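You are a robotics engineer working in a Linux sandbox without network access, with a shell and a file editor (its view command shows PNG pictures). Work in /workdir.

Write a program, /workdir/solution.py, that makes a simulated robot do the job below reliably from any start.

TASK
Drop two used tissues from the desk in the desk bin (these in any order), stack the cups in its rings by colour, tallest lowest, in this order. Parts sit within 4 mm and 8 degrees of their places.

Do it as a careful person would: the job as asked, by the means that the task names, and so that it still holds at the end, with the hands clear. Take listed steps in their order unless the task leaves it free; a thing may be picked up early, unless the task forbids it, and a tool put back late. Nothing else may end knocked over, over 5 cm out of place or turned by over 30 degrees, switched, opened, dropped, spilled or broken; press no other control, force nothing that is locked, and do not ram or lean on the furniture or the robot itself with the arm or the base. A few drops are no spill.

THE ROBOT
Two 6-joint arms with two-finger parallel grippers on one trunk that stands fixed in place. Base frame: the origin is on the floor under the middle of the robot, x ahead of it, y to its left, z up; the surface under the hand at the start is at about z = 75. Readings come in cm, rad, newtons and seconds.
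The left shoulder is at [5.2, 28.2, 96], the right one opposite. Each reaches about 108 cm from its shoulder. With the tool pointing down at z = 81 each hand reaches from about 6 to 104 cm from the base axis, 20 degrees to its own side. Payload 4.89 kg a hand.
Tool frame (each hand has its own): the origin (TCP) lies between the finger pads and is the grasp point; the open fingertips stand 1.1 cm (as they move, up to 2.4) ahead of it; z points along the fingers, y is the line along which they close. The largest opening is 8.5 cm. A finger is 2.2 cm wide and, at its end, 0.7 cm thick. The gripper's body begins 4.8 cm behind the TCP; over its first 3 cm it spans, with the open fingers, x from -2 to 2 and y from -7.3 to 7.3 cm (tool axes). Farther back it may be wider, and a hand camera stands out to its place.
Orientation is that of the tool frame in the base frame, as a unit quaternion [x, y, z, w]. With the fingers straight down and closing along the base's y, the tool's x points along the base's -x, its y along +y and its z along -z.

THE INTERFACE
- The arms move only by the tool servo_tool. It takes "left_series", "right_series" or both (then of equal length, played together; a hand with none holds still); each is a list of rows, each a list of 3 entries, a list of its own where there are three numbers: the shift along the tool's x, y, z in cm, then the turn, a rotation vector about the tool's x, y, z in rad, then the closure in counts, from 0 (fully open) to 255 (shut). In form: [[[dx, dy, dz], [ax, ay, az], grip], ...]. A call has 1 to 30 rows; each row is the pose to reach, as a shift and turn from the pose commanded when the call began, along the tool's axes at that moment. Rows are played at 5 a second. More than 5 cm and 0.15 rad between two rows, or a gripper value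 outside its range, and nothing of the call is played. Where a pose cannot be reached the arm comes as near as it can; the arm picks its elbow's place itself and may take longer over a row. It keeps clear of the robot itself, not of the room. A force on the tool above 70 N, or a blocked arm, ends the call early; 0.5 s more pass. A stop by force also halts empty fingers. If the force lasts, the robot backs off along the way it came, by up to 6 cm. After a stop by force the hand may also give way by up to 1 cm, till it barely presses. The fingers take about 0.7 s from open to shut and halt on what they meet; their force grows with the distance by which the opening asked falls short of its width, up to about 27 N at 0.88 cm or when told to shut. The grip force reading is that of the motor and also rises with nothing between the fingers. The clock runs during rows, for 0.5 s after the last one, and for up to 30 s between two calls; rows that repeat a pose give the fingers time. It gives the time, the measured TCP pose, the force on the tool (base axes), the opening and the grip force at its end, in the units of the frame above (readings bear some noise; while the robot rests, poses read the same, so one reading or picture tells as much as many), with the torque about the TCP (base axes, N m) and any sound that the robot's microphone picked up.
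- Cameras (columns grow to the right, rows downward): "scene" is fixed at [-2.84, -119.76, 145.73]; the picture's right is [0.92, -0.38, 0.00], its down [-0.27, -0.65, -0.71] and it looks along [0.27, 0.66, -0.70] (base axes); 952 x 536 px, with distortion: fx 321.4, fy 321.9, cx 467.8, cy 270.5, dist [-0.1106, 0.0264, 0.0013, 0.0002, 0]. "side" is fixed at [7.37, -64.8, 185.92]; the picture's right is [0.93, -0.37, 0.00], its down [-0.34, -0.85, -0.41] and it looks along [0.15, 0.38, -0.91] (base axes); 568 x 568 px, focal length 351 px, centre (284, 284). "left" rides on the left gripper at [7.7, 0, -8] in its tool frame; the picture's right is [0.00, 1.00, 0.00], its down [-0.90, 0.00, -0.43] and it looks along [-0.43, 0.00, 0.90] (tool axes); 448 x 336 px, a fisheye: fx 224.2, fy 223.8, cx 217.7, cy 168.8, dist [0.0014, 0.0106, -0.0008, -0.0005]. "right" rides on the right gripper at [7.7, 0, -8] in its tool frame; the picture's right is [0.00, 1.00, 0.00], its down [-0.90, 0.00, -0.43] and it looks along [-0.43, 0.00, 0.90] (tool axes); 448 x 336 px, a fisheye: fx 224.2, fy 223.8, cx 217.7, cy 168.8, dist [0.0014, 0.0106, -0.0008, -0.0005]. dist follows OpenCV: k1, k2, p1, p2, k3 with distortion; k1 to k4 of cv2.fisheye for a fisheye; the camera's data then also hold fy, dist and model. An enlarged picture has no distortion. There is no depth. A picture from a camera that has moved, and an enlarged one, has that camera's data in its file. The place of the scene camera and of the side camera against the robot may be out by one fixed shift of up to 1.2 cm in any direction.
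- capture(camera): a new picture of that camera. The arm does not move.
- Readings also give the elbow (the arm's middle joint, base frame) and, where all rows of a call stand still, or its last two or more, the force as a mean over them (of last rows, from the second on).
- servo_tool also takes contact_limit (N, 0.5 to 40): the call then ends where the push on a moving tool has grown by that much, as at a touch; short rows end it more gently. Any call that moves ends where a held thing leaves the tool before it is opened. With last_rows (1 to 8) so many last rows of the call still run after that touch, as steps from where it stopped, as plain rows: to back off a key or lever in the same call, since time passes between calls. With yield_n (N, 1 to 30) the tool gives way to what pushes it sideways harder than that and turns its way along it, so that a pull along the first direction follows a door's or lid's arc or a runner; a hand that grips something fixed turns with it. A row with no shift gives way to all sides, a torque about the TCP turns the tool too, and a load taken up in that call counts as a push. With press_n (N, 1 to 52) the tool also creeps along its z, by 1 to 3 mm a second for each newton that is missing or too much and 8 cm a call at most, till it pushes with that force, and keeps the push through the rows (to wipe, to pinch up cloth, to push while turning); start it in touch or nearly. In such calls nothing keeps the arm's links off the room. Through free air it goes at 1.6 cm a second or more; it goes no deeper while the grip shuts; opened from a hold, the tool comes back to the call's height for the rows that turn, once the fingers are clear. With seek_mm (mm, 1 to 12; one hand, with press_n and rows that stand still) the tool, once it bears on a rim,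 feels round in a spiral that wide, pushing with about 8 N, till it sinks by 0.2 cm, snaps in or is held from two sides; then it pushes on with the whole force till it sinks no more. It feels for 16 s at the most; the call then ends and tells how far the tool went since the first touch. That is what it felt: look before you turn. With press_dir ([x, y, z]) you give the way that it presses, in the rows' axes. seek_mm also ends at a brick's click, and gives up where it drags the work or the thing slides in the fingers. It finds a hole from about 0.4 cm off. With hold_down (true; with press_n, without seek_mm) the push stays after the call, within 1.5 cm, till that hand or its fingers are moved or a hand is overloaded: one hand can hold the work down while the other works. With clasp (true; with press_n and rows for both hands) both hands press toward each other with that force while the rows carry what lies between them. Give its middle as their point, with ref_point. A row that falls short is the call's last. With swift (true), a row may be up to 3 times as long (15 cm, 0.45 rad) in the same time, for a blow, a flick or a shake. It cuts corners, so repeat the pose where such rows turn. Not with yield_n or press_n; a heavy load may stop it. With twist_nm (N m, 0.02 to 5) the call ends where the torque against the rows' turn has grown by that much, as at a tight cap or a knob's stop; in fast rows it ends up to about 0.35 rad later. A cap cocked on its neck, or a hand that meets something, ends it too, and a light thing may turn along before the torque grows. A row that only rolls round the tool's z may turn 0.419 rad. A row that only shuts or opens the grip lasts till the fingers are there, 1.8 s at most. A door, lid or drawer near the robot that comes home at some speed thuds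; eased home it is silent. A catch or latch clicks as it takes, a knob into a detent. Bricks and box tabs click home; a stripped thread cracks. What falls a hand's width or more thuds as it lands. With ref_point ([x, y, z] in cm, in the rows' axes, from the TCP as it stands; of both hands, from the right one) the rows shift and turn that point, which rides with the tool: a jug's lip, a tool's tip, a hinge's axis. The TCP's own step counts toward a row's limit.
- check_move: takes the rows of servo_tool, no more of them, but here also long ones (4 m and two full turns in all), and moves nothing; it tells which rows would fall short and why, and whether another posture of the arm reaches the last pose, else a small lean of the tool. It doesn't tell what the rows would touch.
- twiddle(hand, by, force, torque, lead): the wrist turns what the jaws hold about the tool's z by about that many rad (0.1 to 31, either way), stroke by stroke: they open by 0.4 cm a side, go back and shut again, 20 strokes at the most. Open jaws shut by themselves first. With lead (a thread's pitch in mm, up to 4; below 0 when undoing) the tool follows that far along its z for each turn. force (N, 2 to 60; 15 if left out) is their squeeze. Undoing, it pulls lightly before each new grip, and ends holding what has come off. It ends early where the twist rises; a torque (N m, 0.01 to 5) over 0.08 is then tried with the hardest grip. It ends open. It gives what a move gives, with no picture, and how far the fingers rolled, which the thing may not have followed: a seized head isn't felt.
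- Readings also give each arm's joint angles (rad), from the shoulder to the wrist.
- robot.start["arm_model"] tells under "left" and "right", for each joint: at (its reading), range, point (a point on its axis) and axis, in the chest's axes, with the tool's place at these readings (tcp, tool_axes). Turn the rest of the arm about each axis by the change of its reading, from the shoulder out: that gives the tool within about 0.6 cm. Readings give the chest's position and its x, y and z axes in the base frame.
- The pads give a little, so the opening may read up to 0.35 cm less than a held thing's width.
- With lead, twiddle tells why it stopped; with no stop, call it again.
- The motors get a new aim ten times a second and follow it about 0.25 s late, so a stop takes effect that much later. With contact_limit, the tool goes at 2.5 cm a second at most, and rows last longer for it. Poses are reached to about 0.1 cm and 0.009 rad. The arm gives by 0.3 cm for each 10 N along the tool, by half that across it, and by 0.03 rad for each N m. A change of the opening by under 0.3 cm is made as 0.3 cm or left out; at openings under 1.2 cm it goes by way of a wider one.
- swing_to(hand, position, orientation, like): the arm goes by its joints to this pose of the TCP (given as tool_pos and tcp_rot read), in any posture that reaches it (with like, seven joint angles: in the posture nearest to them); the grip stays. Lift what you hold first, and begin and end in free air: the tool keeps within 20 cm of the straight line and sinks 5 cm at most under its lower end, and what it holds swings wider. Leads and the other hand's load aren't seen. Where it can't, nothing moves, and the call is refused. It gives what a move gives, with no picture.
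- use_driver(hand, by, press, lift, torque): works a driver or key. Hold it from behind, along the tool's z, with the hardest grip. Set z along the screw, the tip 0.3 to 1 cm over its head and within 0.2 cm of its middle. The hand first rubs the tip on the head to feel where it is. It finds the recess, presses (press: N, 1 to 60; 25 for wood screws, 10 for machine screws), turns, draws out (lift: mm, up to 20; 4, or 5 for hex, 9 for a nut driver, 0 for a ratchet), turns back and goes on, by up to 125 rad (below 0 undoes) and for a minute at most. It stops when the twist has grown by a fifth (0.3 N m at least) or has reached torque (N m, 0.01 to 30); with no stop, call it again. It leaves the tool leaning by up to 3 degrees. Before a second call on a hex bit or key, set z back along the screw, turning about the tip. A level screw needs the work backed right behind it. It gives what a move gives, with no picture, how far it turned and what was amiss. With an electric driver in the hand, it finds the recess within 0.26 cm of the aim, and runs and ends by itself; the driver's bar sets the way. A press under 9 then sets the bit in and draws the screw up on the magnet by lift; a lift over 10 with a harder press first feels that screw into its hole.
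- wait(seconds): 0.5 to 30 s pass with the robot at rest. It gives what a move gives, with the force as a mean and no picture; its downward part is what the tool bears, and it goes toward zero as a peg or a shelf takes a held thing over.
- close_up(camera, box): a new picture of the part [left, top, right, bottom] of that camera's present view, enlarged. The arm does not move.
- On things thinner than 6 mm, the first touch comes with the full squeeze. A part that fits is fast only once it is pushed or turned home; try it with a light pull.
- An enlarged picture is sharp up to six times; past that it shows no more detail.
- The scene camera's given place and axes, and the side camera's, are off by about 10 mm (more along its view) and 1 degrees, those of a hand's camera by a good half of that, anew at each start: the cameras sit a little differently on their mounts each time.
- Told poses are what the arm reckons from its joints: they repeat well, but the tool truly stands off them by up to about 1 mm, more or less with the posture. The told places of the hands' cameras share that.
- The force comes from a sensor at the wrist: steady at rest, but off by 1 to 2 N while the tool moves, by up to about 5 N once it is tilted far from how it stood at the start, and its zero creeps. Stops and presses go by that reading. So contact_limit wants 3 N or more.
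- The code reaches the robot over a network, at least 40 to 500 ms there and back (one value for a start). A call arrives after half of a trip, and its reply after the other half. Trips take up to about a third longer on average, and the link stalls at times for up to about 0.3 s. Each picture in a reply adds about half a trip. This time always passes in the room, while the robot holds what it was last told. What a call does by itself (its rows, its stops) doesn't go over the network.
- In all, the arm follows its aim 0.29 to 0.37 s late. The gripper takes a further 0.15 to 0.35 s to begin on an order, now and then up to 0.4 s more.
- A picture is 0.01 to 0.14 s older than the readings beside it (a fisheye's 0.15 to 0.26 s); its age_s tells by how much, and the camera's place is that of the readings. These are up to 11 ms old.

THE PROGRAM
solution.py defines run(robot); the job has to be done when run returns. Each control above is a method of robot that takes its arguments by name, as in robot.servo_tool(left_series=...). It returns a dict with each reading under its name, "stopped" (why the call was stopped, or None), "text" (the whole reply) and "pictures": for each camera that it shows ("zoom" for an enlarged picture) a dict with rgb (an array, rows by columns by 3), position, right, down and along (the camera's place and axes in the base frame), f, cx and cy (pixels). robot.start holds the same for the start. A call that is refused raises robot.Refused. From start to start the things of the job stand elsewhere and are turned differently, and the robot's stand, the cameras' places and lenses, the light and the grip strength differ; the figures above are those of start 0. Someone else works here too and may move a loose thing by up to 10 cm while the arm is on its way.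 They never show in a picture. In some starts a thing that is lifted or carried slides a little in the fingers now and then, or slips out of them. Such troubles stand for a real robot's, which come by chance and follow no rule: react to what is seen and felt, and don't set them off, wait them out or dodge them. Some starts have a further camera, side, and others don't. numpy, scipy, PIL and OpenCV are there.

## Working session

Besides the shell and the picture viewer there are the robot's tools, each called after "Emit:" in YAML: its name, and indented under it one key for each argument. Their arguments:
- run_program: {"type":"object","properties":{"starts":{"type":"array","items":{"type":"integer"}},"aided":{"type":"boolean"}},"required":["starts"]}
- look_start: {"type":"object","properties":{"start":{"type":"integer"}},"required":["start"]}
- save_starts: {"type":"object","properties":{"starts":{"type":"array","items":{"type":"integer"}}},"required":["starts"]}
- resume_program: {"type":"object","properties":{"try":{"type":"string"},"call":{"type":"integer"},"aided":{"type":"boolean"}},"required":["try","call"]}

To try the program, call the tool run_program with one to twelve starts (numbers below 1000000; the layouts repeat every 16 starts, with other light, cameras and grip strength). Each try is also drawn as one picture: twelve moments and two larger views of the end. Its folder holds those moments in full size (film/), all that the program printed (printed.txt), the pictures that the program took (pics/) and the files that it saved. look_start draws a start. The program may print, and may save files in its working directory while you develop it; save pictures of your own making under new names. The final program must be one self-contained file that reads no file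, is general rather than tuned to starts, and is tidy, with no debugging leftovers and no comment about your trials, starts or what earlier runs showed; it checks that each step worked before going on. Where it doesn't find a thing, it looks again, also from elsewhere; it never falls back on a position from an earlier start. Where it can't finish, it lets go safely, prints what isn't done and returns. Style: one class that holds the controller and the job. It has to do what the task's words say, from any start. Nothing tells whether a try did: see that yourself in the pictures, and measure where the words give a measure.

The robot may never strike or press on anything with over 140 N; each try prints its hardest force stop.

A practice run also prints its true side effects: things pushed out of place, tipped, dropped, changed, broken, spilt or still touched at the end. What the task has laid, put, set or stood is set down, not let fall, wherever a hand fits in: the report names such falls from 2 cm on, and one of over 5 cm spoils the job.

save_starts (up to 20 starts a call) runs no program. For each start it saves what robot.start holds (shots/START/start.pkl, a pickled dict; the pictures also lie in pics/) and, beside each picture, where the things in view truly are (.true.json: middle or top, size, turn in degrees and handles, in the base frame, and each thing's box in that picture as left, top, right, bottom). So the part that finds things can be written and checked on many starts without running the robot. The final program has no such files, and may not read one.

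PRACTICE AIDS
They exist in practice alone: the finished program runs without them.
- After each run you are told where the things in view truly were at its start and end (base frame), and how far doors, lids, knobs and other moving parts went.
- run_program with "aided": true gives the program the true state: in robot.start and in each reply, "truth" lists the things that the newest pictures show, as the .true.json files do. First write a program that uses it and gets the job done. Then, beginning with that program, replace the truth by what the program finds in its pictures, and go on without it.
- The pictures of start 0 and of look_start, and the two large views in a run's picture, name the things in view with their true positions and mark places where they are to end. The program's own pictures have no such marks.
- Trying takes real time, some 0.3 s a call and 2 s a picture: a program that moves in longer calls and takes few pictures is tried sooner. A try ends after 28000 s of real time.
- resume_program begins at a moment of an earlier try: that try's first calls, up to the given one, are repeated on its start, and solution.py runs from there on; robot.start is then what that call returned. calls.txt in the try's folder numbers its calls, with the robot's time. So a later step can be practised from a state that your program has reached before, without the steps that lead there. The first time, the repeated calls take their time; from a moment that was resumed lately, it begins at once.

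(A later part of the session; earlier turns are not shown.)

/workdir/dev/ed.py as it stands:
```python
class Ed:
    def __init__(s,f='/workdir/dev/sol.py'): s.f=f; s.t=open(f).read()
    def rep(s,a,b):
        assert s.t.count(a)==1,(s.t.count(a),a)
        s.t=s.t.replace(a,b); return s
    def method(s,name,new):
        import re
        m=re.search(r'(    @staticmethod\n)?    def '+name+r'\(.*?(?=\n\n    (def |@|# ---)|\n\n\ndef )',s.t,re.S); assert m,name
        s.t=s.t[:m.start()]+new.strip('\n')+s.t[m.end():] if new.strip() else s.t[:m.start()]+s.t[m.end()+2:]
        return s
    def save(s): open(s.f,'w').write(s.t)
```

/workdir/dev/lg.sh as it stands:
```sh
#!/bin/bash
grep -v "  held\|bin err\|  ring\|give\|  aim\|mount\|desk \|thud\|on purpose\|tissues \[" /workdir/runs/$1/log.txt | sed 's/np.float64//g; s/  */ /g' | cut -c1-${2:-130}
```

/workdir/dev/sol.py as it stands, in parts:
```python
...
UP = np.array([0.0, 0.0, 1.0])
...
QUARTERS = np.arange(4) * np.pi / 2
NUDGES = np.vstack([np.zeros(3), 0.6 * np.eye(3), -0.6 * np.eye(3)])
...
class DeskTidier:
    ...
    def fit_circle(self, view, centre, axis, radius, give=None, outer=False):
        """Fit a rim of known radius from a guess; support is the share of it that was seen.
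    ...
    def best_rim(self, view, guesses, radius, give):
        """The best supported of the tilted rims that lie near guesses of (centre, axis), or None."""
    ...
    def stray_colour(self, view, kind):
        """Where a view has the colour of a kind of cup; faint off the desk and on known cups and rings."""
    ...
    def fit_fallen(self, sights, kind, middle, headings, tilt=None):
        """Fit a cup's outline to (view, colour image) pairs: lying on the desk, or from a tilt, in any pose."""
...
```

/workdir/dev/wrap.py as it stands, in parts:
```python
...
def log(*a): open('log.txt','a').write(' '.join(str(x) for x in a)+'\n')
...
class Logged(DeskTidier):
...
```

```bash
cd /workdir; python3 - <<'E'
import sys; sys.path.insert(0,'/workdir/dev')
from ed import Ed
e=Ed()
e.method('measure_fallen','''
    def measure_fallen(self, views, cup):
        """From close views: a cup in any pose whose rim shows, else one that lies on the desk, else None."""
        sights = [(view, self.stray_colour(view, cup.kind)) for view in views]
        lying, *leaning = (self.fit_fallen(sights, cup.kind, cup.middle, cup.heading + QUARTERS, tilt)
                           for tilt in (None, 0.3, 0.9))
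        for fit, view in product(leaning, views):
            rim = fit.support > max(lying.support - 0.05, 0.3) and self.tilted_rim(view, fit)
            if rim and rim.support > 0.6:
                fit.centre, fit.axis, fit.heading = rim.centre, rim.axis, np.arctan2(rim.axis[1], rim.axis[0])
                return fit
        return lying if lying.support > 0.6 else None

    def tilted_rim(self, view, cup):
        return self.best_rim(view, [(cup.centre + off, cup.axis) for off in NUDGES], cup.kind.radius, 0.0)
''')
e.rep("from types import","from itertools import product\nfrom types import")
e.rep('''            rim = (self.best_rim(view, [(cup.centre + off, cup.axis) for off in NUDGES], kind.radius, 0.0)
                   if cup.fallen else self.fit_circle(view, cup.centre, UP, kind.radius))
''','''            rim = self.tilted_rim(view, cup) if cup.fallen else self.fit_circle(view, cup.centre, UP, kind.radius)
''')
e.rep('''            cup.centre = rim.centre
            if over''','''            cup.centre, cup.axis = rim.centre, rim.axis
            if over''')
e.save()
E
cat > solution.py <<'E'
import sys; sys.path.insert(0,'/workdir/dev')
from wrap import Logged, Dropper
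def run(robot): Logged(robot).run()
E
cat > dev/sumr.py <<'E'
import sys,glob,pickle,re,numpy as np
for run in sorted(glob.glob('/workdir/runs/'+sys.argv[1]+'_start*'),key=lambda r:int(r.split('start')[-1])):
    L=open(run+'/log.txt').read().split('\n')
    ev=[re.sub(r'^#(\d+) t\d+ +',r'\1:',l).replace('SETBACK ','')[:60] for l in L if re.search('SETBACK|RESEAT|STAND UP|TURN ROUND|ROLL|Traceback|Error|END',l) and 'on purpose' not in l]
    ev=[re.sub(r' +',' ',e) for e in ev]
    print(run.split('_')[-1],'; '.join(ev[:int(sys.argv[2]) if len(sys.argv)>2 else 14]),f'(+{len(ev)})')
E
python3 -c "import sys; sys.path.insert(0,'dev'); import wrap"
```

```text
(no output)
```

Emit:
run_program:
  starts: [27,28,29,26]
  aided: true

```text
start 27: the program ran to its end; ended at 1899 s after 1252 calls; force stops 0; side effects: none; picture: runs/024_start27/film.png
truly, at the start (base frame, cm): used tissue middle [49.0, 39.4, 76.1], its own corners [[43.3, 43.0, 79.3], [43.0, 32.5, 75.2], [56.3, 33.8, 78.4], [56.3, 47.1, 75.0]], 75% lying open; desk bin middle [48.5, 0.3, 79.6], turned -92.0 degrees; used tissue middle [47.6, 22.3, 76.7], its own corners [[39.4, 29.7, 75.0], [43.0, 20.9, 77.2], [53.2, 15.5, 78.1], [51.9, 25.0, 78.3]], 61% lying open; tall used paper cup middle [62.6, -23.8, 80.8], turned -161.0 degrees; short used paper cup middle [42.2, -40.4, 79.8], turned -174.0 degrees; used coffee cup middle [45.3, -29.0, 78.0], turned -112.0 degrees; used coffee cup middle [57.2, -37.5, 78.0], turned -107.0 degrees; used coffee cup middle [53.9, -52.6, 78.0], turned -108.0 degrees; bottle cap middle [85.5, -38.7, 94.0], turned -90.0 degrees; charging plug middle [66.5, -46.9, 75.4], turned 90.0 degrees; large notebook middle [72.5, 17.1, 75.2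], turned -118.0 degrees; large notebook cover middle [73.7, 17.3, 75.5], turned to -0.0 degrees (shut 0.0, open 175.0); drinking bottle middle [85.5, -38.5, 84.5], turned -90.0 degrees
truly, at the end (base frame, cm): used tissue middle [48.3, 2.7, 77.2], its own corners [[38.8, 1.4, 76.2], [47.3, 1.6, 78.0], [57.8, 4.0, 79.5], [49.1, 4.3, 77.1]], 43% lying open; desk bin middle [48.5, 0.3, 79.6], turned -92.0 degrees; used tissue middle [47.6, 6.3, 78.5], its own corners [[41.4, 5.9, 78.8], [44.2, 1.0, 80.4], [54.1, 4.0, 81.8], [53.0, 12.7, 76.2]], 41% lying open; tall used paper cup middle [53.1, -10.9, 81.6], turned -103.0 degrees; short used paper cup middle [53.1, -10.9, 85.2], turned -171.0 degrees; used coffee cup middle [42.5, -9.8, 79.8], turned -171.0 degrees; used coffee cup middle [56.0, -36.7, 78.0], turned 141.0 degrees; used coffee cup middle [53.9, -52.6, 78.0], turned -108.0 degrees; bottle cap middle [85.5, -38.7, 94.0], turned -90.0 degrees; sticky note middle [75.0, -69.0, 106.0], turned 180.0 degrees; charging plug middle [66.5, -46.9, 75.4], turned 90.0 degrees; drinking bottle middle [85.5, -38.5, 84.5], turned -90.0 degrees
truly, parts that move: large notebook cover turns from 0 (shut) to 175 (open) degrees: -0 at the start, -0 to -0 on the way, -0 at the end; earbud case lid turns from 0 (shut) to 105 (open) degrees: -0 at the start, -0 to -0 on the way, -0 at the end; small notebook cover turns from 0 (shut) to 175 (open) degrees: -0 at the start, -0 to -0 on the way, -0 at the end; ctrl key slides from 0 (shut) to 1 (open) mm: -0 at the start, -0 to -0 on the way, -0 at the end; click pad slides from 0 (shut) to 1 (open) mm: -0 at the start, -0 to -0 on the way, -0 at the end; space key slides from 0 (shut) to 1 (open) mm: -0 at the start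, -0 to -0 on the way, -0 at the end; shift key slides from 0 (shut) to 1 (open) mm: -0 at the start, -0 to -0 on the way, -0 at the end; wipes lid turns from 0 (shut) to 150 (open) degrees: 170 at the start, 170 to 170 on the way, 170 at the end
Not done: the brown ring holds 1 of its 3 cups.

start 28: the program ran to its end; ended at 2228 s after 1398 calls; force stops 0; side effects: none; picture: runs/024_start28/film.png
truly, at the start (base frame, cm): used tissue middle [39.0, 49.4, 76.1], its own corners [[33.3, 53.0, 79.3], [33.0, 42.5, 75.2], [46.3, 43.8, 78.4], [46.3, 57.1, 75.0]], 75% lying open; desk bin middle [37.4, 4.2, 79.6], turned 101.0 degrees; used tissue middle [37.9, 31.3, 76.1], its own corners [[29.7, 39.1, 75.0], [33.8, 29.2, 77.0], [44.5, 24.6, 78.5], [42.5, 34.7, 78.3]], 69% lying open; tall used paper cup middle [47.8, -19.1, 80.8], turned -100.0 degrees; short used paper cup middle [30.8, -27.6, 79.8], turned -108.0 degrees; used coffee cup middle [36.3, -18.0, 78.0], turned -89.0 degrees; used coffee cup middle [52.0, -29.4, 78.0], turned -67.0 degrees; used coffee cup middle [43.2, -37.9, 78.0], turned -90.0 degrees; bottle cap middle [75.5, -28.7, 94.0], turned -90.0 degrees; drinking bottle middle [75.5, -28.5, 84.5], turned -90.0 degrees; large notebook middle [62.5, 27.1, 75.2], turned -118.0 degrees; large notebook cover middle [63.7, 27.3, 75.5], turned to -0.0 degrees (shut 0.0, open 175.0); charging plug middle [56.5, -36.9, 75.4], turned 90.0 degrees; wipes lid middle [77.2, 52.0, 82.5], turned to 170.0 degrees (shut 0.0, open 150.0); wet wipe middle [77.8, 46.1, 80.4], its own corners [[71.5, 41.7, 80.3], [70.8, 48.7, 80.7], [84.2, 50.1, 80.7], [84.9, 43.1, 80.3]], 36% lying open; sticky note middle [65.0, -59.0, 106.0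], turned 180.0 degrees
truly, at the end (base frame, cm): used tissue middle [37.4, -1.6, 77.2], its own corners [[29.6, 5.2, 76.2], [33.1, -2.6, 76.5], [40.5, -7.4, 78.3], [42.5, -0.1, 77.2]], 48% lying open; desk bin middle [37.4, 4.2, 79.6], turned 101.0 degrees; used tissue middle [38.5, 1.5, 78.4], its own corners [[32.4, 0.7, 79.4], [34.9, -4.5, 78.6], [44.8, 0.9, 81.3], [43.7, 8.0, 76.2]], 41% lying open; tall used paper cup middle [30.4, 14.1, 81.6], turned 176.0 degrees; short used paper cup middle [30.4, 14.1, 85.1], turned -94.0 degrees; used coffee cup middle [39.4, 15.8, 79.7], turned -96.0 degrees; used coffee cup middle [51.1, -28.5, 78.0], turned -17.0 degrees; used coffee cup middle [43.2, -37.9, 78.0], turned -90.0 degrees; bottle cap middle [75.5, -28.7, 94.0], turned -90.0 degrees; sticky note middle [65.0, -59.0, 106.0], turned 180.0 degrees; sticky note middle [77.0, -59.0, 108.0], turned 180.0 degrees; drinking bottle middle [75.5, -28.5, 84.5], turned -90.0 degrees; charging plug middle [56.5, -36.9, 75.4], turned 90.0 degrees
truly, parts that move: large notebook cover turns from 0 (shut) to 175 (open) degrees: -0 at the start, -0 to -0 on the way, -0 at the end; wipes lid turns from 0 (shut) to 150 (open) degrees: 170 at the start, 170 to 170 on the way, 170 at the end; earbud case lid turns from 0 (shut) to 105 (open) degrees: -0 at the start, -0 to -0 on the way, -0 at the end; ctrl key slides from 0 (shut) to 1 (open) mm: -0 at the start, -0 to -0 on the way, -0 at the end; small notebook cover turns from 0 (shut) to 175 (open) degrees: -0 at the start, -0 to -0 on the way, -0 at the end; fn key slides from 0 (shut) to 1 (open) mm: -0 at the start, -0 to -0 on the way, -0 at the end; click pad slides from 0 (shut) to 1 (open) mm: -0 at the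 start, -0 to -0 on the way, -0 at the end; back arrow key slides from 0 (shut) to 1 (open) mm: -0 at the start, -0 to -0 on the way, -0 at the end
Not done: the brown ring holds 1 of its 3 cups.

start 29: the program ran to its end; ended at 428 s after 243 calls; force stops 0; side effects: none; picture: runs/024_start29/film.png
truly, at the start (base frame, cm): used tissue middle [37.9, 36.3, 76.1], its own corners [[29.7, 44.1, 75.0], [33.8, 34.2, 77.0], [44.5, 29.6, 78.5], [42.5, 39.7, 78.3]], 69% lying open; desk bin middle [48.7, 12.9, 79.9], turned 13.0 degrees; used tissue middle [39.0, 54.4, 76.1], its own corners [[33.3, 58.0, 79.3], [32.9, 47.5, 75.2], [46.3, 48.8, 78.4], [46.3, 62.1, 75.0]], 75% lying open; tall used paper cup middle [47.5, -8.0, 80.8], turned 76.0 degrees; short used paper cup middle [36.2, -23.7, 79.8], turned 169.0 degrees; used coffee cup middle [35.6, -8.6, 78.0], turned -85.0 degrees; used coffee cup middle [51.7, -23.7, 78.0], turned -67.0 degrees; used coffee cup middle [40.9, -34.5, 78.0], turned -79.0 degrees; large notebook cover middle [63.0, 31.7, 75.7], turned to 1.1 degrees (shut 0.0, open 175.0); large notebook middle [61.8, 31.5, 75.3], turned -115.0 degrees; earbud case lid middle [76.4, 33.0, 77.1], turned to -0.0 degrees (shut 0.0, open 105.0); bottle cap middle [75.5, -23.7, 94.0], turned -90.0 degrees; earbud case middle [76.5, 33.0, 75.7], turned -78.0 degrees; ctrl key middle [76.8, 25.2, 76.6], slid to -0.0 (shut 0.0, open 0.1); fn key middle [76.8, 23.1, 76.6], slid to -0.0 (shut 0.0, open 0.1); wet wipe middle [77.8, 51.1, 80.4], its own corners [[71.5, 46.7, 80.3], [70.7, 53.7, 80.7], [84.2, 55.1, 80.7], [84.9, 48.1, 80.3]], 36% lying open
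truly, at the end (base frame, cm): used tissue middle [43.6, 9.9, 77.4], its own corners [[34.5, 14.9, 76.2], [39.5, 9.5, 77.0], [47.0, 4.1, 77.3], [48.5, 11.1, 77.9]], 44% lying open; desk bin middle [48.7, 12.9, 79.9], turned 13.0 degrees; used tissue middle [44.1, 13.5, 78.5], its own corners [[37.8, 13.1, 79.7], [40.7, 7.3, 79.0], [49.9, 13.1, 82.3], [49.7, 19.6, 76.5]], 43% lying open; tall used paper cup middle [58.2, 20.2, 81.9], turned 78.0 degrees; short used paper cup middle [58.2, 20.2, 85.6], turned 168.0 degrees; used coffee cup middle [60.8, 10.6, 79.2], turned -106.0 degrees; used coffee cup middle [60.7, 10.6, 81.4], turned -84.0 degrees; used coffee cup middle [60.7, 10.6, 83.6], turned -106.0 degrees; click pad middle [71.8, 12.4, 76.6], slid to -0.0 (shut 0.0, open 0.1); laptop lid middle [94.2, 12.0, 86.5], turned to 115.5 degrees (shut 0.0, open 115.0); space key middle [76.9, 12.5, 76.6], slid to -0.0 (shut 0.0, open 0.1); second alt key middle [77.0, 5.7, 76.6], slid to -0.0 (shut 0.0, open 0.1); letter m key middle [78.7, 9.9, 76.6], slid to -0.0 (shut 0.0, open 0.1); letter n key middle [78.7, 11.8, 76.6], slid to -0.0 (shut 0.0, open 0.1); comma key middle [78.8, 8.0, 76.6], slid to -0.0 (shut 0.0, open 0.1); letter b key middle [78.7, 13.7, 76.6], slid to -0.0 (shut 0.0, open 0.1)
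truly, parts that move: large notebook cover turns from 0 (shut) to 175 (open) degrees: 1.1 at the start, 1 to 1.1 on the way, 1.1 at the end; earbud case lid turns from 0 (shut) to 105 (open) degrees: -0 at the start, -0 to -0 on the way, -0 at the end; ctrl key slides from 0 (shut) to 1 (open) mm: -0 at the start, -0 to -0 on the way, -0 at the end; fn key slides from 0 (shut) to 1 (open) mm: -0 at the start, -0 to -0 on the way, -0 at the end; lock key slides from 0 (shut) to 1 (open) mm: -0 at the start, -0 to -0 on the way, -0 at the end; click pad slides from 0 (shut) to 1 (open) mm: -0 at the start, -0 to -0 on the way, -0 at the end; small notebook cover turns from 0 (shut) to 175 (open) degrees: -0 at the start, -0 to -0 on the way, -0 at the end; space key slides from 0 (shut) to 1 (open) mm: -0 at the start, -0 to -0 on the way, -0 at the end
Done.

start 26: the program ran to its end; ended at 406 s after 234 calls; force stops 0; side effects: none; picture: runs/024_start26/film.png
truly, at the start (base frame, cm): used tissue middle [39.0, 49.4, 76.1], its own corners [[33.3, 53.0, 79.3], [32.9, 42.5, 75.2], [46.3, 43.8, 78.4], [46.3, 57.1, 75.0]], 75% lying open; desk bin middle [43.4, 5.1, 79.8], turned -174.0 degrees; used tissue middle [37.9, 31.3, 76.1], its own corners [[29.7, 39.1, 75.0], [33.8, 29.2, 77.0], [44.5, 24.6, 78.5], [42.5, 34.7, 78.3]], 69% lying open; tall used paper cup middle [51.4, -16.6, 80.8], turned 45.0 degrees; short used paper cup middle [33.0, -28.5, 79.8], turned 92.0 degrees; used coffee cup middle [38.1, -12.7, 78.0], turned -87.0 degrees; used coffee cup middle [52.1, -29.7, 78.0], turned -87.0 degrees; used coffee cup middle [44.1, -39.8, 78.0], turned -60.0 degrees; wipes lid middle [77.2, 52.0, 82.5], turned to 170.0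 degrees (shut 0.0, open 150.0); bottle cap middle [75.5, -28.7, 94.0], turned -90.0 degrees; wet wipe middle [77.8, 46.1, 80.4], its own corners [[71.5, 41.7, 80.3], [70.7, 48.7, 80.7], [84.2, 50.1, 80.7], [84.9, 43.1, 80.3]], 36% lying open; wet wipes pack middle [77.8, 46.2, 78.5], turned -84.0 degrees; large notebook cover middle [62.5, 25.4, 75.5], turned to -0.0 degrees (shut 0.0, open 175.0); small notebook cover middle [76.3, 43.3, 75.4], turned to -0.0 degrees (shut 0.0, open 175.0); small notebook middle [76.3, 43.3, 75.2], turned 39.0 degrees; earbud case lid middle [76.4, 28.0, 77.1], turned to -0.0 degrees (shut 0.0, open 105.0)
truly, at the end (base frame, cm): used tissue middle [47.1, 4.0, 78.0], its own corners [[39.1, 10.8, 76.4], [43.2, -0.7, 79.5], [49.8, -0.5, 76.5], [52.2, 4.9, 79.1]], 42% lying open; desk bin middle [43.4, 5.1, 79.8], turned -174.0 degrees; used tissue middle [48.2, 8.2, 78.9], its own corners [[43.3, 8.5, 81.4], [45.1, 2.4, 80.8], [54.3, 7.7, 82.8], [53.2, 14.0, 76.5]], 39% lying open; tall used paper cup middle [33.0, -1.2, 81.6], turned 48.0 degrees; short used paper cup middle [33.0, -1.3, 85.1], turned 93.0 degrees; used coffee cup middle [32.0, 8.9, 79.0], turned -71.0 degrees; used coffee cup middle [32.0, 8.8, 81.2], turned -116.0 degrees; used coffee cup middle [32.0, 8.8, 83.5], turned -92.0 degrees
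truly, parts that move: wipes lid turns from 0 (shut) to 150 (open) degrees: 170 at the start, 170 to 170 on the way, 170 at the end; large notebook cover turns from 0 (shut) to 175 (open) degrees: -0 at the start, -0 to -0 on the way, -0 at the end; small notebook cover turns from 0 (shut) to 175 (open) degrees: -0 at the start, -0 to -0 on the way, -0 at the end; earbud case lid turns from 0 (shut) to 105 (open) degrees: -0 at the start, -0 to -0 on the way, -0 at the end; ctrl key slides from 0 (shut) to 1 (open) mm: -0 at the start, -0 to -0 on the way, -0 at the end; click pad slides from 0 (shut) to 1 (open) mm: -0 at the start, -0 to -0 on the way, -0 at the end; space key slides from 0 (shut) to 1 (open) mm: -0 at the start, -0 to -0 on the way, -0 at the end; fn key slides from 0 (shut) to 1 (open) mm: -0 at the start, -0 to -0 on the way, -0 at the end
Done.
```

```bash
cd /workdir; python3 dev/sumr.py 024; dev/lg.sh 024_start27 200 | head -150
```

```text
start26 234:END cpu 23 (+1)
start27 183:the brown ring is not as it was; 220:the brown ring is not as it was; 257:the brown ring is not as it was; 294:the brown ring is not as it was; 331:the brown ring is not as it was; 369:the brown ring is not as it was; 406:the brown ring is not as it was; 445:the brown ring is not as it was; 482:the brown ring is not as it was; 519:the brown ring is not as it was; 556:the brown ring is not as it was; 593:the brown ring is not as it was; 631:the brown ring is not as it was; 668:the brown ring is not as it was (+30)
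start28 123:the white ring is not as it was; 173:RESEAT white [-0.15 -0.04 0.58]; 194:the fingers do not come to rest on the short cup; 204:RESEAT white [-0.07 0.09 0.24]; 276:the brown ring is not as it was; 316:the brown ring is not as it was; 356:the brown ring is not as it was; 395:the brown ring is not as it was; 434:the brown ring is not as it was; 473:the brown ring is not as it was; 514:the brown ring is not as it was; 553:the brown ring is not as it was; 593:the brown ring is not as it was; 634:the brown ring is not as it was (+34)
start29 184:RESEAT brown [-0.11 0.07 0.2 ]; 243:END cpu 24 (+2)
#9 t15 pose [46.5 23. 77.6] [-57. 0. 0.] gap 2.82
#30 t57 pose [49. 39. 77.8] [ 10. 0. -17.] gap 16.46
#75 t140 pose [ 62.6 -23.8 85.4] [-2. 0. 0.] gap 5.94
#83 t152 TAKE tall cup [ 62.47 -23.74 86.39]
#89 t157 pose [ 52.9 -10.8 86.6] [59. -1. 0.] gap 1.55
#101 t178 spot coffee cup [([54.8, -53.2], 0.51), ([54.1, -52.7], 0.5)] []
#106 t185 pose [ 42.1 -40.4 83.6] [-0. 0. 0.] gap 2.97
#114 t197 TAKE short cup [ 42.06 -40.34 84.48]
#120 t202 pose [ 52.9 -10.8 88.8] [ 2. -0. 0.] gap 2.5
 # 122 t 209.9 ['stopped in row 4 (right hand): the held thing left the tool; the commanded pose is now the']
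#135 t230 pose [ 45. -29. 81.2] [-2. 0. 0.] gap 7.13
#143 t243 TAKE coffee cup [ 45.1 -28.94 80.91]
#149 t248 pose [ 42.9 -10.5 81.9] [-60. -0. 0.] gap 0.41
#161 t269 spot coffee cup [([58.1, -38.0], 0.46)] []
#166 t275 pose [ 57.1 -37.4 80.9] [2. 0. 0.] gap 5.01
#174 t287 TAKE coffee cup [ 57.01 -37.37 80.89]
 # 176 t 290.4 ['stopped in row 2 (right hand): the held thing left the tool; the commanded pose is now the']
#181 t294 pose [ 43. -10.5 83.7] [49. -1. 0.] gap 1.09
#183 t299 SETBACK the brown ring is not as it was
#184 t299 pose [ 56.9 -37.5 81.1] [20. -1. -9.] gap 4.97
#204 t330 pose [ 56.5 -37.2 81.6] [3. 0. 0.] gap 4.98
#212 t343 TAKE coffee cup [ 56.89 -37.32 80.89]
#218 t348 pose [ 43. -10.5 83.8] [49. -0. 0.] gap 1.07
#220 t354 SETBACK the brown ring is not as it was
#221 t354 pose [ 56.9 -37.4 81.1] [ 2. -0. 0.] gap 4.87
#241 t385 pose [ 56.4 -37.2 81.5] [3. 0. 0.] gap 5.05
#249 t398 TAKE coffee cup [ 56.78 -37.31 80.9 ]
#255 t404 pose [ 43. -10.5 83.8] [49. -0. 0.] gap 1.04
#257 t408 SETBACK the brown ring is not as it was
#258 t408 pose [ 56.9 -37.4 81. ] [48. -0. -1.] gap 7.54
#278 t441 pose [ 56.4 -37.2 81.5] [3. 0. 0.] gap 5.04
#286 t454 TAKE coffee cup [ 56.74 -37.28 80.88]
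#292 t459 pose [ 43. -10.5 83.8] [49. -0. 0.] gap 1.1
#294 t464 SETBACK the brown ring is not as it was
#295 t464 pose [ 56.7 -37.3 81.1] [20. -0. -1.] gap 5.71
#315 t496 pose [ 56.3 -37.2 81.4] [3. 0. 0.] gap 5.04
#323 t509 TAKE coffee cup [ 56.62 -37.28 80.91]
#329 t514 pose [ 43. -10.5 83.7] [49. -1. -0.] gap 1.05
#331 t519 SETBACK the brown ring is not as it was
#332 t519 pose [ 56.6 -37.4 81. ] [ 8. -0. -2.] gap 5.0
 # 336 t 527.6 ['stopped in row 7 (right hand): the held thing left the tool; the commanded pose is now the']
#353 t552 pose [ 56. -37.1 81.6] [3. 0. 0.] gap 5.09
#361 t564 TAKE coffee cup [ 56.41 -37.27 80.89]
#367 t570 pose [ 43. -10.5 83.7] [49. -0. 0.] gap 1.05
#369 t574 SETBACK the brown ring is not as it was
#370 t574 pose [ 56.5 -37.3 81. ] [48. -0. -1.] gap 7.62
#390 t607 pose [ 56. -37.3 81.4] [3. 0. 0.] gap 4.96
#398 t620 TAKE coffee cup [ 56.3 -37.32 80.91]
#404 t626 pose [ 43. -10.5 83.8] [49. -0. 0.] gap 1.03
#406 t630 SETBACK the brown ring is not as it was
#407 t630 pose [ 56.3 -37.4 81. ] [20. 0. 0.] gap 5.68
#427 t662 pose [ 56. -37.2 81.5] [3. 0. 0.] gap 4.81
#435 t676 TAKE coffee cup [ 56.33 -37.33 80.9 ]
 # 437 t 679.1 ['stopped in row 2 (right hand): the held thing left the tool; the commanded pose is now the']
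#443 t683 pose [ 43. -10.5 83.7] [49. -0. 0.] gap 1.04
#445 t688 SETBACK the brown ring is not as it was
#446 t688 pose [ 56.4 -37.4 80.9] [ 8. -0. -0.] gap 4.86
#466 t720 pose [ 56. -37.2 81.6] [3. 0. 0.] gap 4.92
#474 t733 TAKE coffee cup [ 56.34 -37.37 80.9 ]
#480 t739 pose [ 42.9 -10.5 83.7] [49. -0. 1.] gap 1.05
#482 t744 SETBACK the brown ring is not as it was
#483 t744 pose [ 56.3 -37.4 81. ] [14. -0. 1.] gap 5.19
#503 t775 pose [ 55.9 -37.2 81.5] [3. 0. 0.] gap 4.84
#511 t789 TAKE coffee cup [ 56.27 -37.35 80.9 ]
#517 t794 pose [ 43. -10.5 83.7] [49. -0. -0.] gap 1.06
#519 t799 SETBACK the brown ring is not as it was
#520 t799 pose [ 56.3 -37.4 81. ] [20. -0. 0.] gap 5.44
#540 t831 pose [ 55.9 -37.2 81.5] [3. 0. 0.] gap 4.89
#548 t844 TAKE coffee cup [ 56.26 -37.29 80.89]
#554 t850 pose [ 43. -10.5 83.7] [49. -0. 1.] gap 1.06
#556 t854 SETBACK the brown ring is not as it was
#557 t854 pose [ 56.3 -37.3 81. ] [48. 0. 1.] gap 7.47
#577 t887 pose [ 55.9 -37.2 81.4] [3. 0. 0.] gap 4.89
#585 t900 TAKE coffee cup [ 56.21 -37.26 80.89]
#591 t906 pose [ 43. -10.5 83.8] [49. -0. -0.] gap 1.11
#593 t910 SETBACK the brown ring is not as it was
#594 t910 pose [ 56.2 -37.3 81. ] [20. -0. -0.] gap 5.53
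#614 t942 pose [ 55.7 -37. 81.7] [3. 0. 0.] gap 5.03
#622 t955 TAKE coffee cup [ 56.18 -37.15 80.89]
#629 t962 pose [ 42.9 -10.5 83.7] [49. -1. 0.] gap 1.13
#631 t967 SETBACK the brown ring is not as it was
#632 t967 pose [ 56.1 -37.2 81. ] [20. -0. 0.] gap 5.61
#652 t999 pose [ 55.7 -37. 81.6] [-3. 0. 0.] gap 5.04
#660 t1012 TAKE coffee cup [ 56.14 -37.08 80.89]
#666 t1018 pose [ 43. -10.5 83.7] [49. -0. 0.] gap 1.09
#668 t1022 SETBACK the brown ring is not as it was
#669 t1022 pose [ 56.2 -37.2 81. ] [20. -0. -0.] gap 5.63
#688 t1054 spot coffee cup [([54.1, -52.8], 0.54)] [([42.7, -9.8, 79.7], 46)]
#693 t1061 pose [ 55.9 -37. 81.6] [-3. 0. 0.] gap 5.5
#701 t1073 TAKE coffee cup [ 56.24 -37.07 80.89]
#707 t1078 pose [ 43. -10.5 83.8] [49. -1. -0.] gap 1.1
#709 t1083 SETBACK the brown ring is not as it was
#710 t1083 pose [ 56.2 -37.2 81. ] [14. -0. -1.] gap 5.52
#730 t1115 pose [ 56. -37. 81.4] [-3. 0. 0.] gap 5.24
#738 t1128 TAKE coffee cup [ 56.2 -37.02 80.88]
#744 t1133 pose [ 43. -10.5 83.7] [49. -1. 0.] gap 1.05
#746 t1138 SETBACK the brown ring is not as it was
#747 t1138 pose [ 56.2 -37.1 81. ] [20. -0. -1.] gap 5.76
#767 t1170 pose [ 55.9 -36.9 81.4] [-3. 0. 0.] gap 5.14
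#775 t1183 TAKE coffee cup [ 56.16 -36.94 80.86]
#781 t1189 pose [ 43. -10.4 83.7] [49. -0. 0.] gap 1.05
#783 t1194 SETBACK the brown ring is not as it was
#784 t1194 pose [ 56.2 -37. 81. ] [20. -0. 0.] gap 5.82
#804 t1226 pose [ 55.7 -36.8 81.6] [-3. 0. 0.] gap 5.36
#812 t1239 TAKE coffee cup [ 56.11 -36.89 80.89]
#818 t1244 pose [ 43. -10.5 83.7] [49. -1. 0.] gap 1.11
#820 t1249 SETBACK the brown ring is not as it was
#821 t1249 pose [ 56.1 -37. 81. ] [20. -0. 0.] gap 5.83
#841 t1281 pose [ 55.7 -36.7 81.6] [-3. 0. 0.] gap 5.31
#849 t1294 TAKE coffee cup [ 56.09 -36.8 80.88]
#855 t1300 pose [ 42.9 -10.5 83.7] [49. -0. 0.] gap 1.07
#857 t1304 SETBACK the brown ring is not as it was
#858 t1304 pose [ 56.1 -36.9 81. ] [43. -0. 0.] gap 7.41
#878 t1338 pose [ 55.8 -36.7 81.3] [-3. 0. 0.] gap 5.32
#886 t1350 TAKE coffee cup [ 56.08 -36.74 80.86]
#892 t1356 pose [ 42.9 -10.5 83.7] [49. -0. -0.] gap 1.15
#894 t1361 SETBACK the brown ring is not as it was
#895 t1361 pose [ 56. -36.8 81. ] [ 9. 0. -0.] gap 5.39
#915 t1393 pose [ 55.7 -36.6 81.5] [-2. 0. 0.] gap 5.52
#923 t1406 TAKE coffee cup [ 56.04 -36.74 80.87]
#929 t1411 pose [ 42.9 -10.5 83.7] [49. -0. 0.] gap 1.12
#931 t1416 SETBACK the brown ring is not as it was
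#932 t1416 pose [ 56. -36.8 80.9] [20. -0. -1.] gap 5.9
#952 t1448 pose [ 55.7 -36.6 81.6] [-2. 0. 0.] gap 5.47
#960 t1461 TAKE coffee cup [ 56.02 -36.7 80.89]
#966 t1466 pose [ 43. -10.5 83.7] [49. 0. 0.] gap 1.09
#968 t1471 SETBACK the brown ring is not as it was
#969 t1471 pose [ 56. -36.8 81. ] [20. 0. 0.] gap 6.01
#988 t1502 spot coffee cup [([54.2, -52.6], 0.53)] [([42.5, -9.8, 79.8], 46)]
#993 t1509 pose [ 55.6 -36.5 81.7] [-2. 0. 0.] gap 5.99
#1001 t1522 TAKE coffee cup [ 56.08 -36.61 80.88]
#1007 t1527 pose [ 43. -10.5 83.7] [49. -0. 0.] gap 1.09
#1009 t1532 SETBACK the brown ring is not as it was
#1010 t1532 pose [ 56.1 -36.7 81. ] [ 9. -0. 0.] gap 5.82
#1029 t1564 spot coffee cup [([54.7, -53.1], 0.54)] [([42.5, -9.8, 79.8], 46)]
#1034 t1570 pose [ 55.7 -36.6 81.5] [-2. 0. 0.] gap 5.96
#1042 t1583 TAKE coffee cup [ 56.05 -36.66 80.9 ]
#1048 t1588 pose [ 43. -10.5 83.6] [49. -0. 0.] gap 1.07
#1050 t1593 SETBACK the brown ring is not as it was
#1051 t1593 pose [ 56.1 -36.7 80.9] [ 9. -0. -0.] gap 5.78
#1071 t1625 pose [ 55.7 -36.6 81.5] [-2. 0. 0.] gap 5.46
#1079 t1638 TAKE coffee cup [ 56.05 -36.69 80.89]
#1085 t1644 pose [ 43. -10.5 83.7] [49. -1. -0.] gap 1.08
#1087 t1648 SETBACK the brown ring is not as it was
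#1088 t1648 pose [ 56.1 -36.7 81. ] [20. -1. 0.] gap 5.96
#1108 t1681 pose [ 55.6 -36.6 81.6] [-2. 0. 0.] gap 5.39
#1116 t1694 TAKE coffee cup [ 55.95 -36.68 80.87]
#1122 t1699 pose [ 42.9 -10.6 83.8] [-48. -1. 0.] gap 1.03
#1124 t1704 SETBACK the brown ring is not as it was
#1125 t1704 pose [ 56. -36.8 81. ] [-20. -0. 1.] gap 5.21
```

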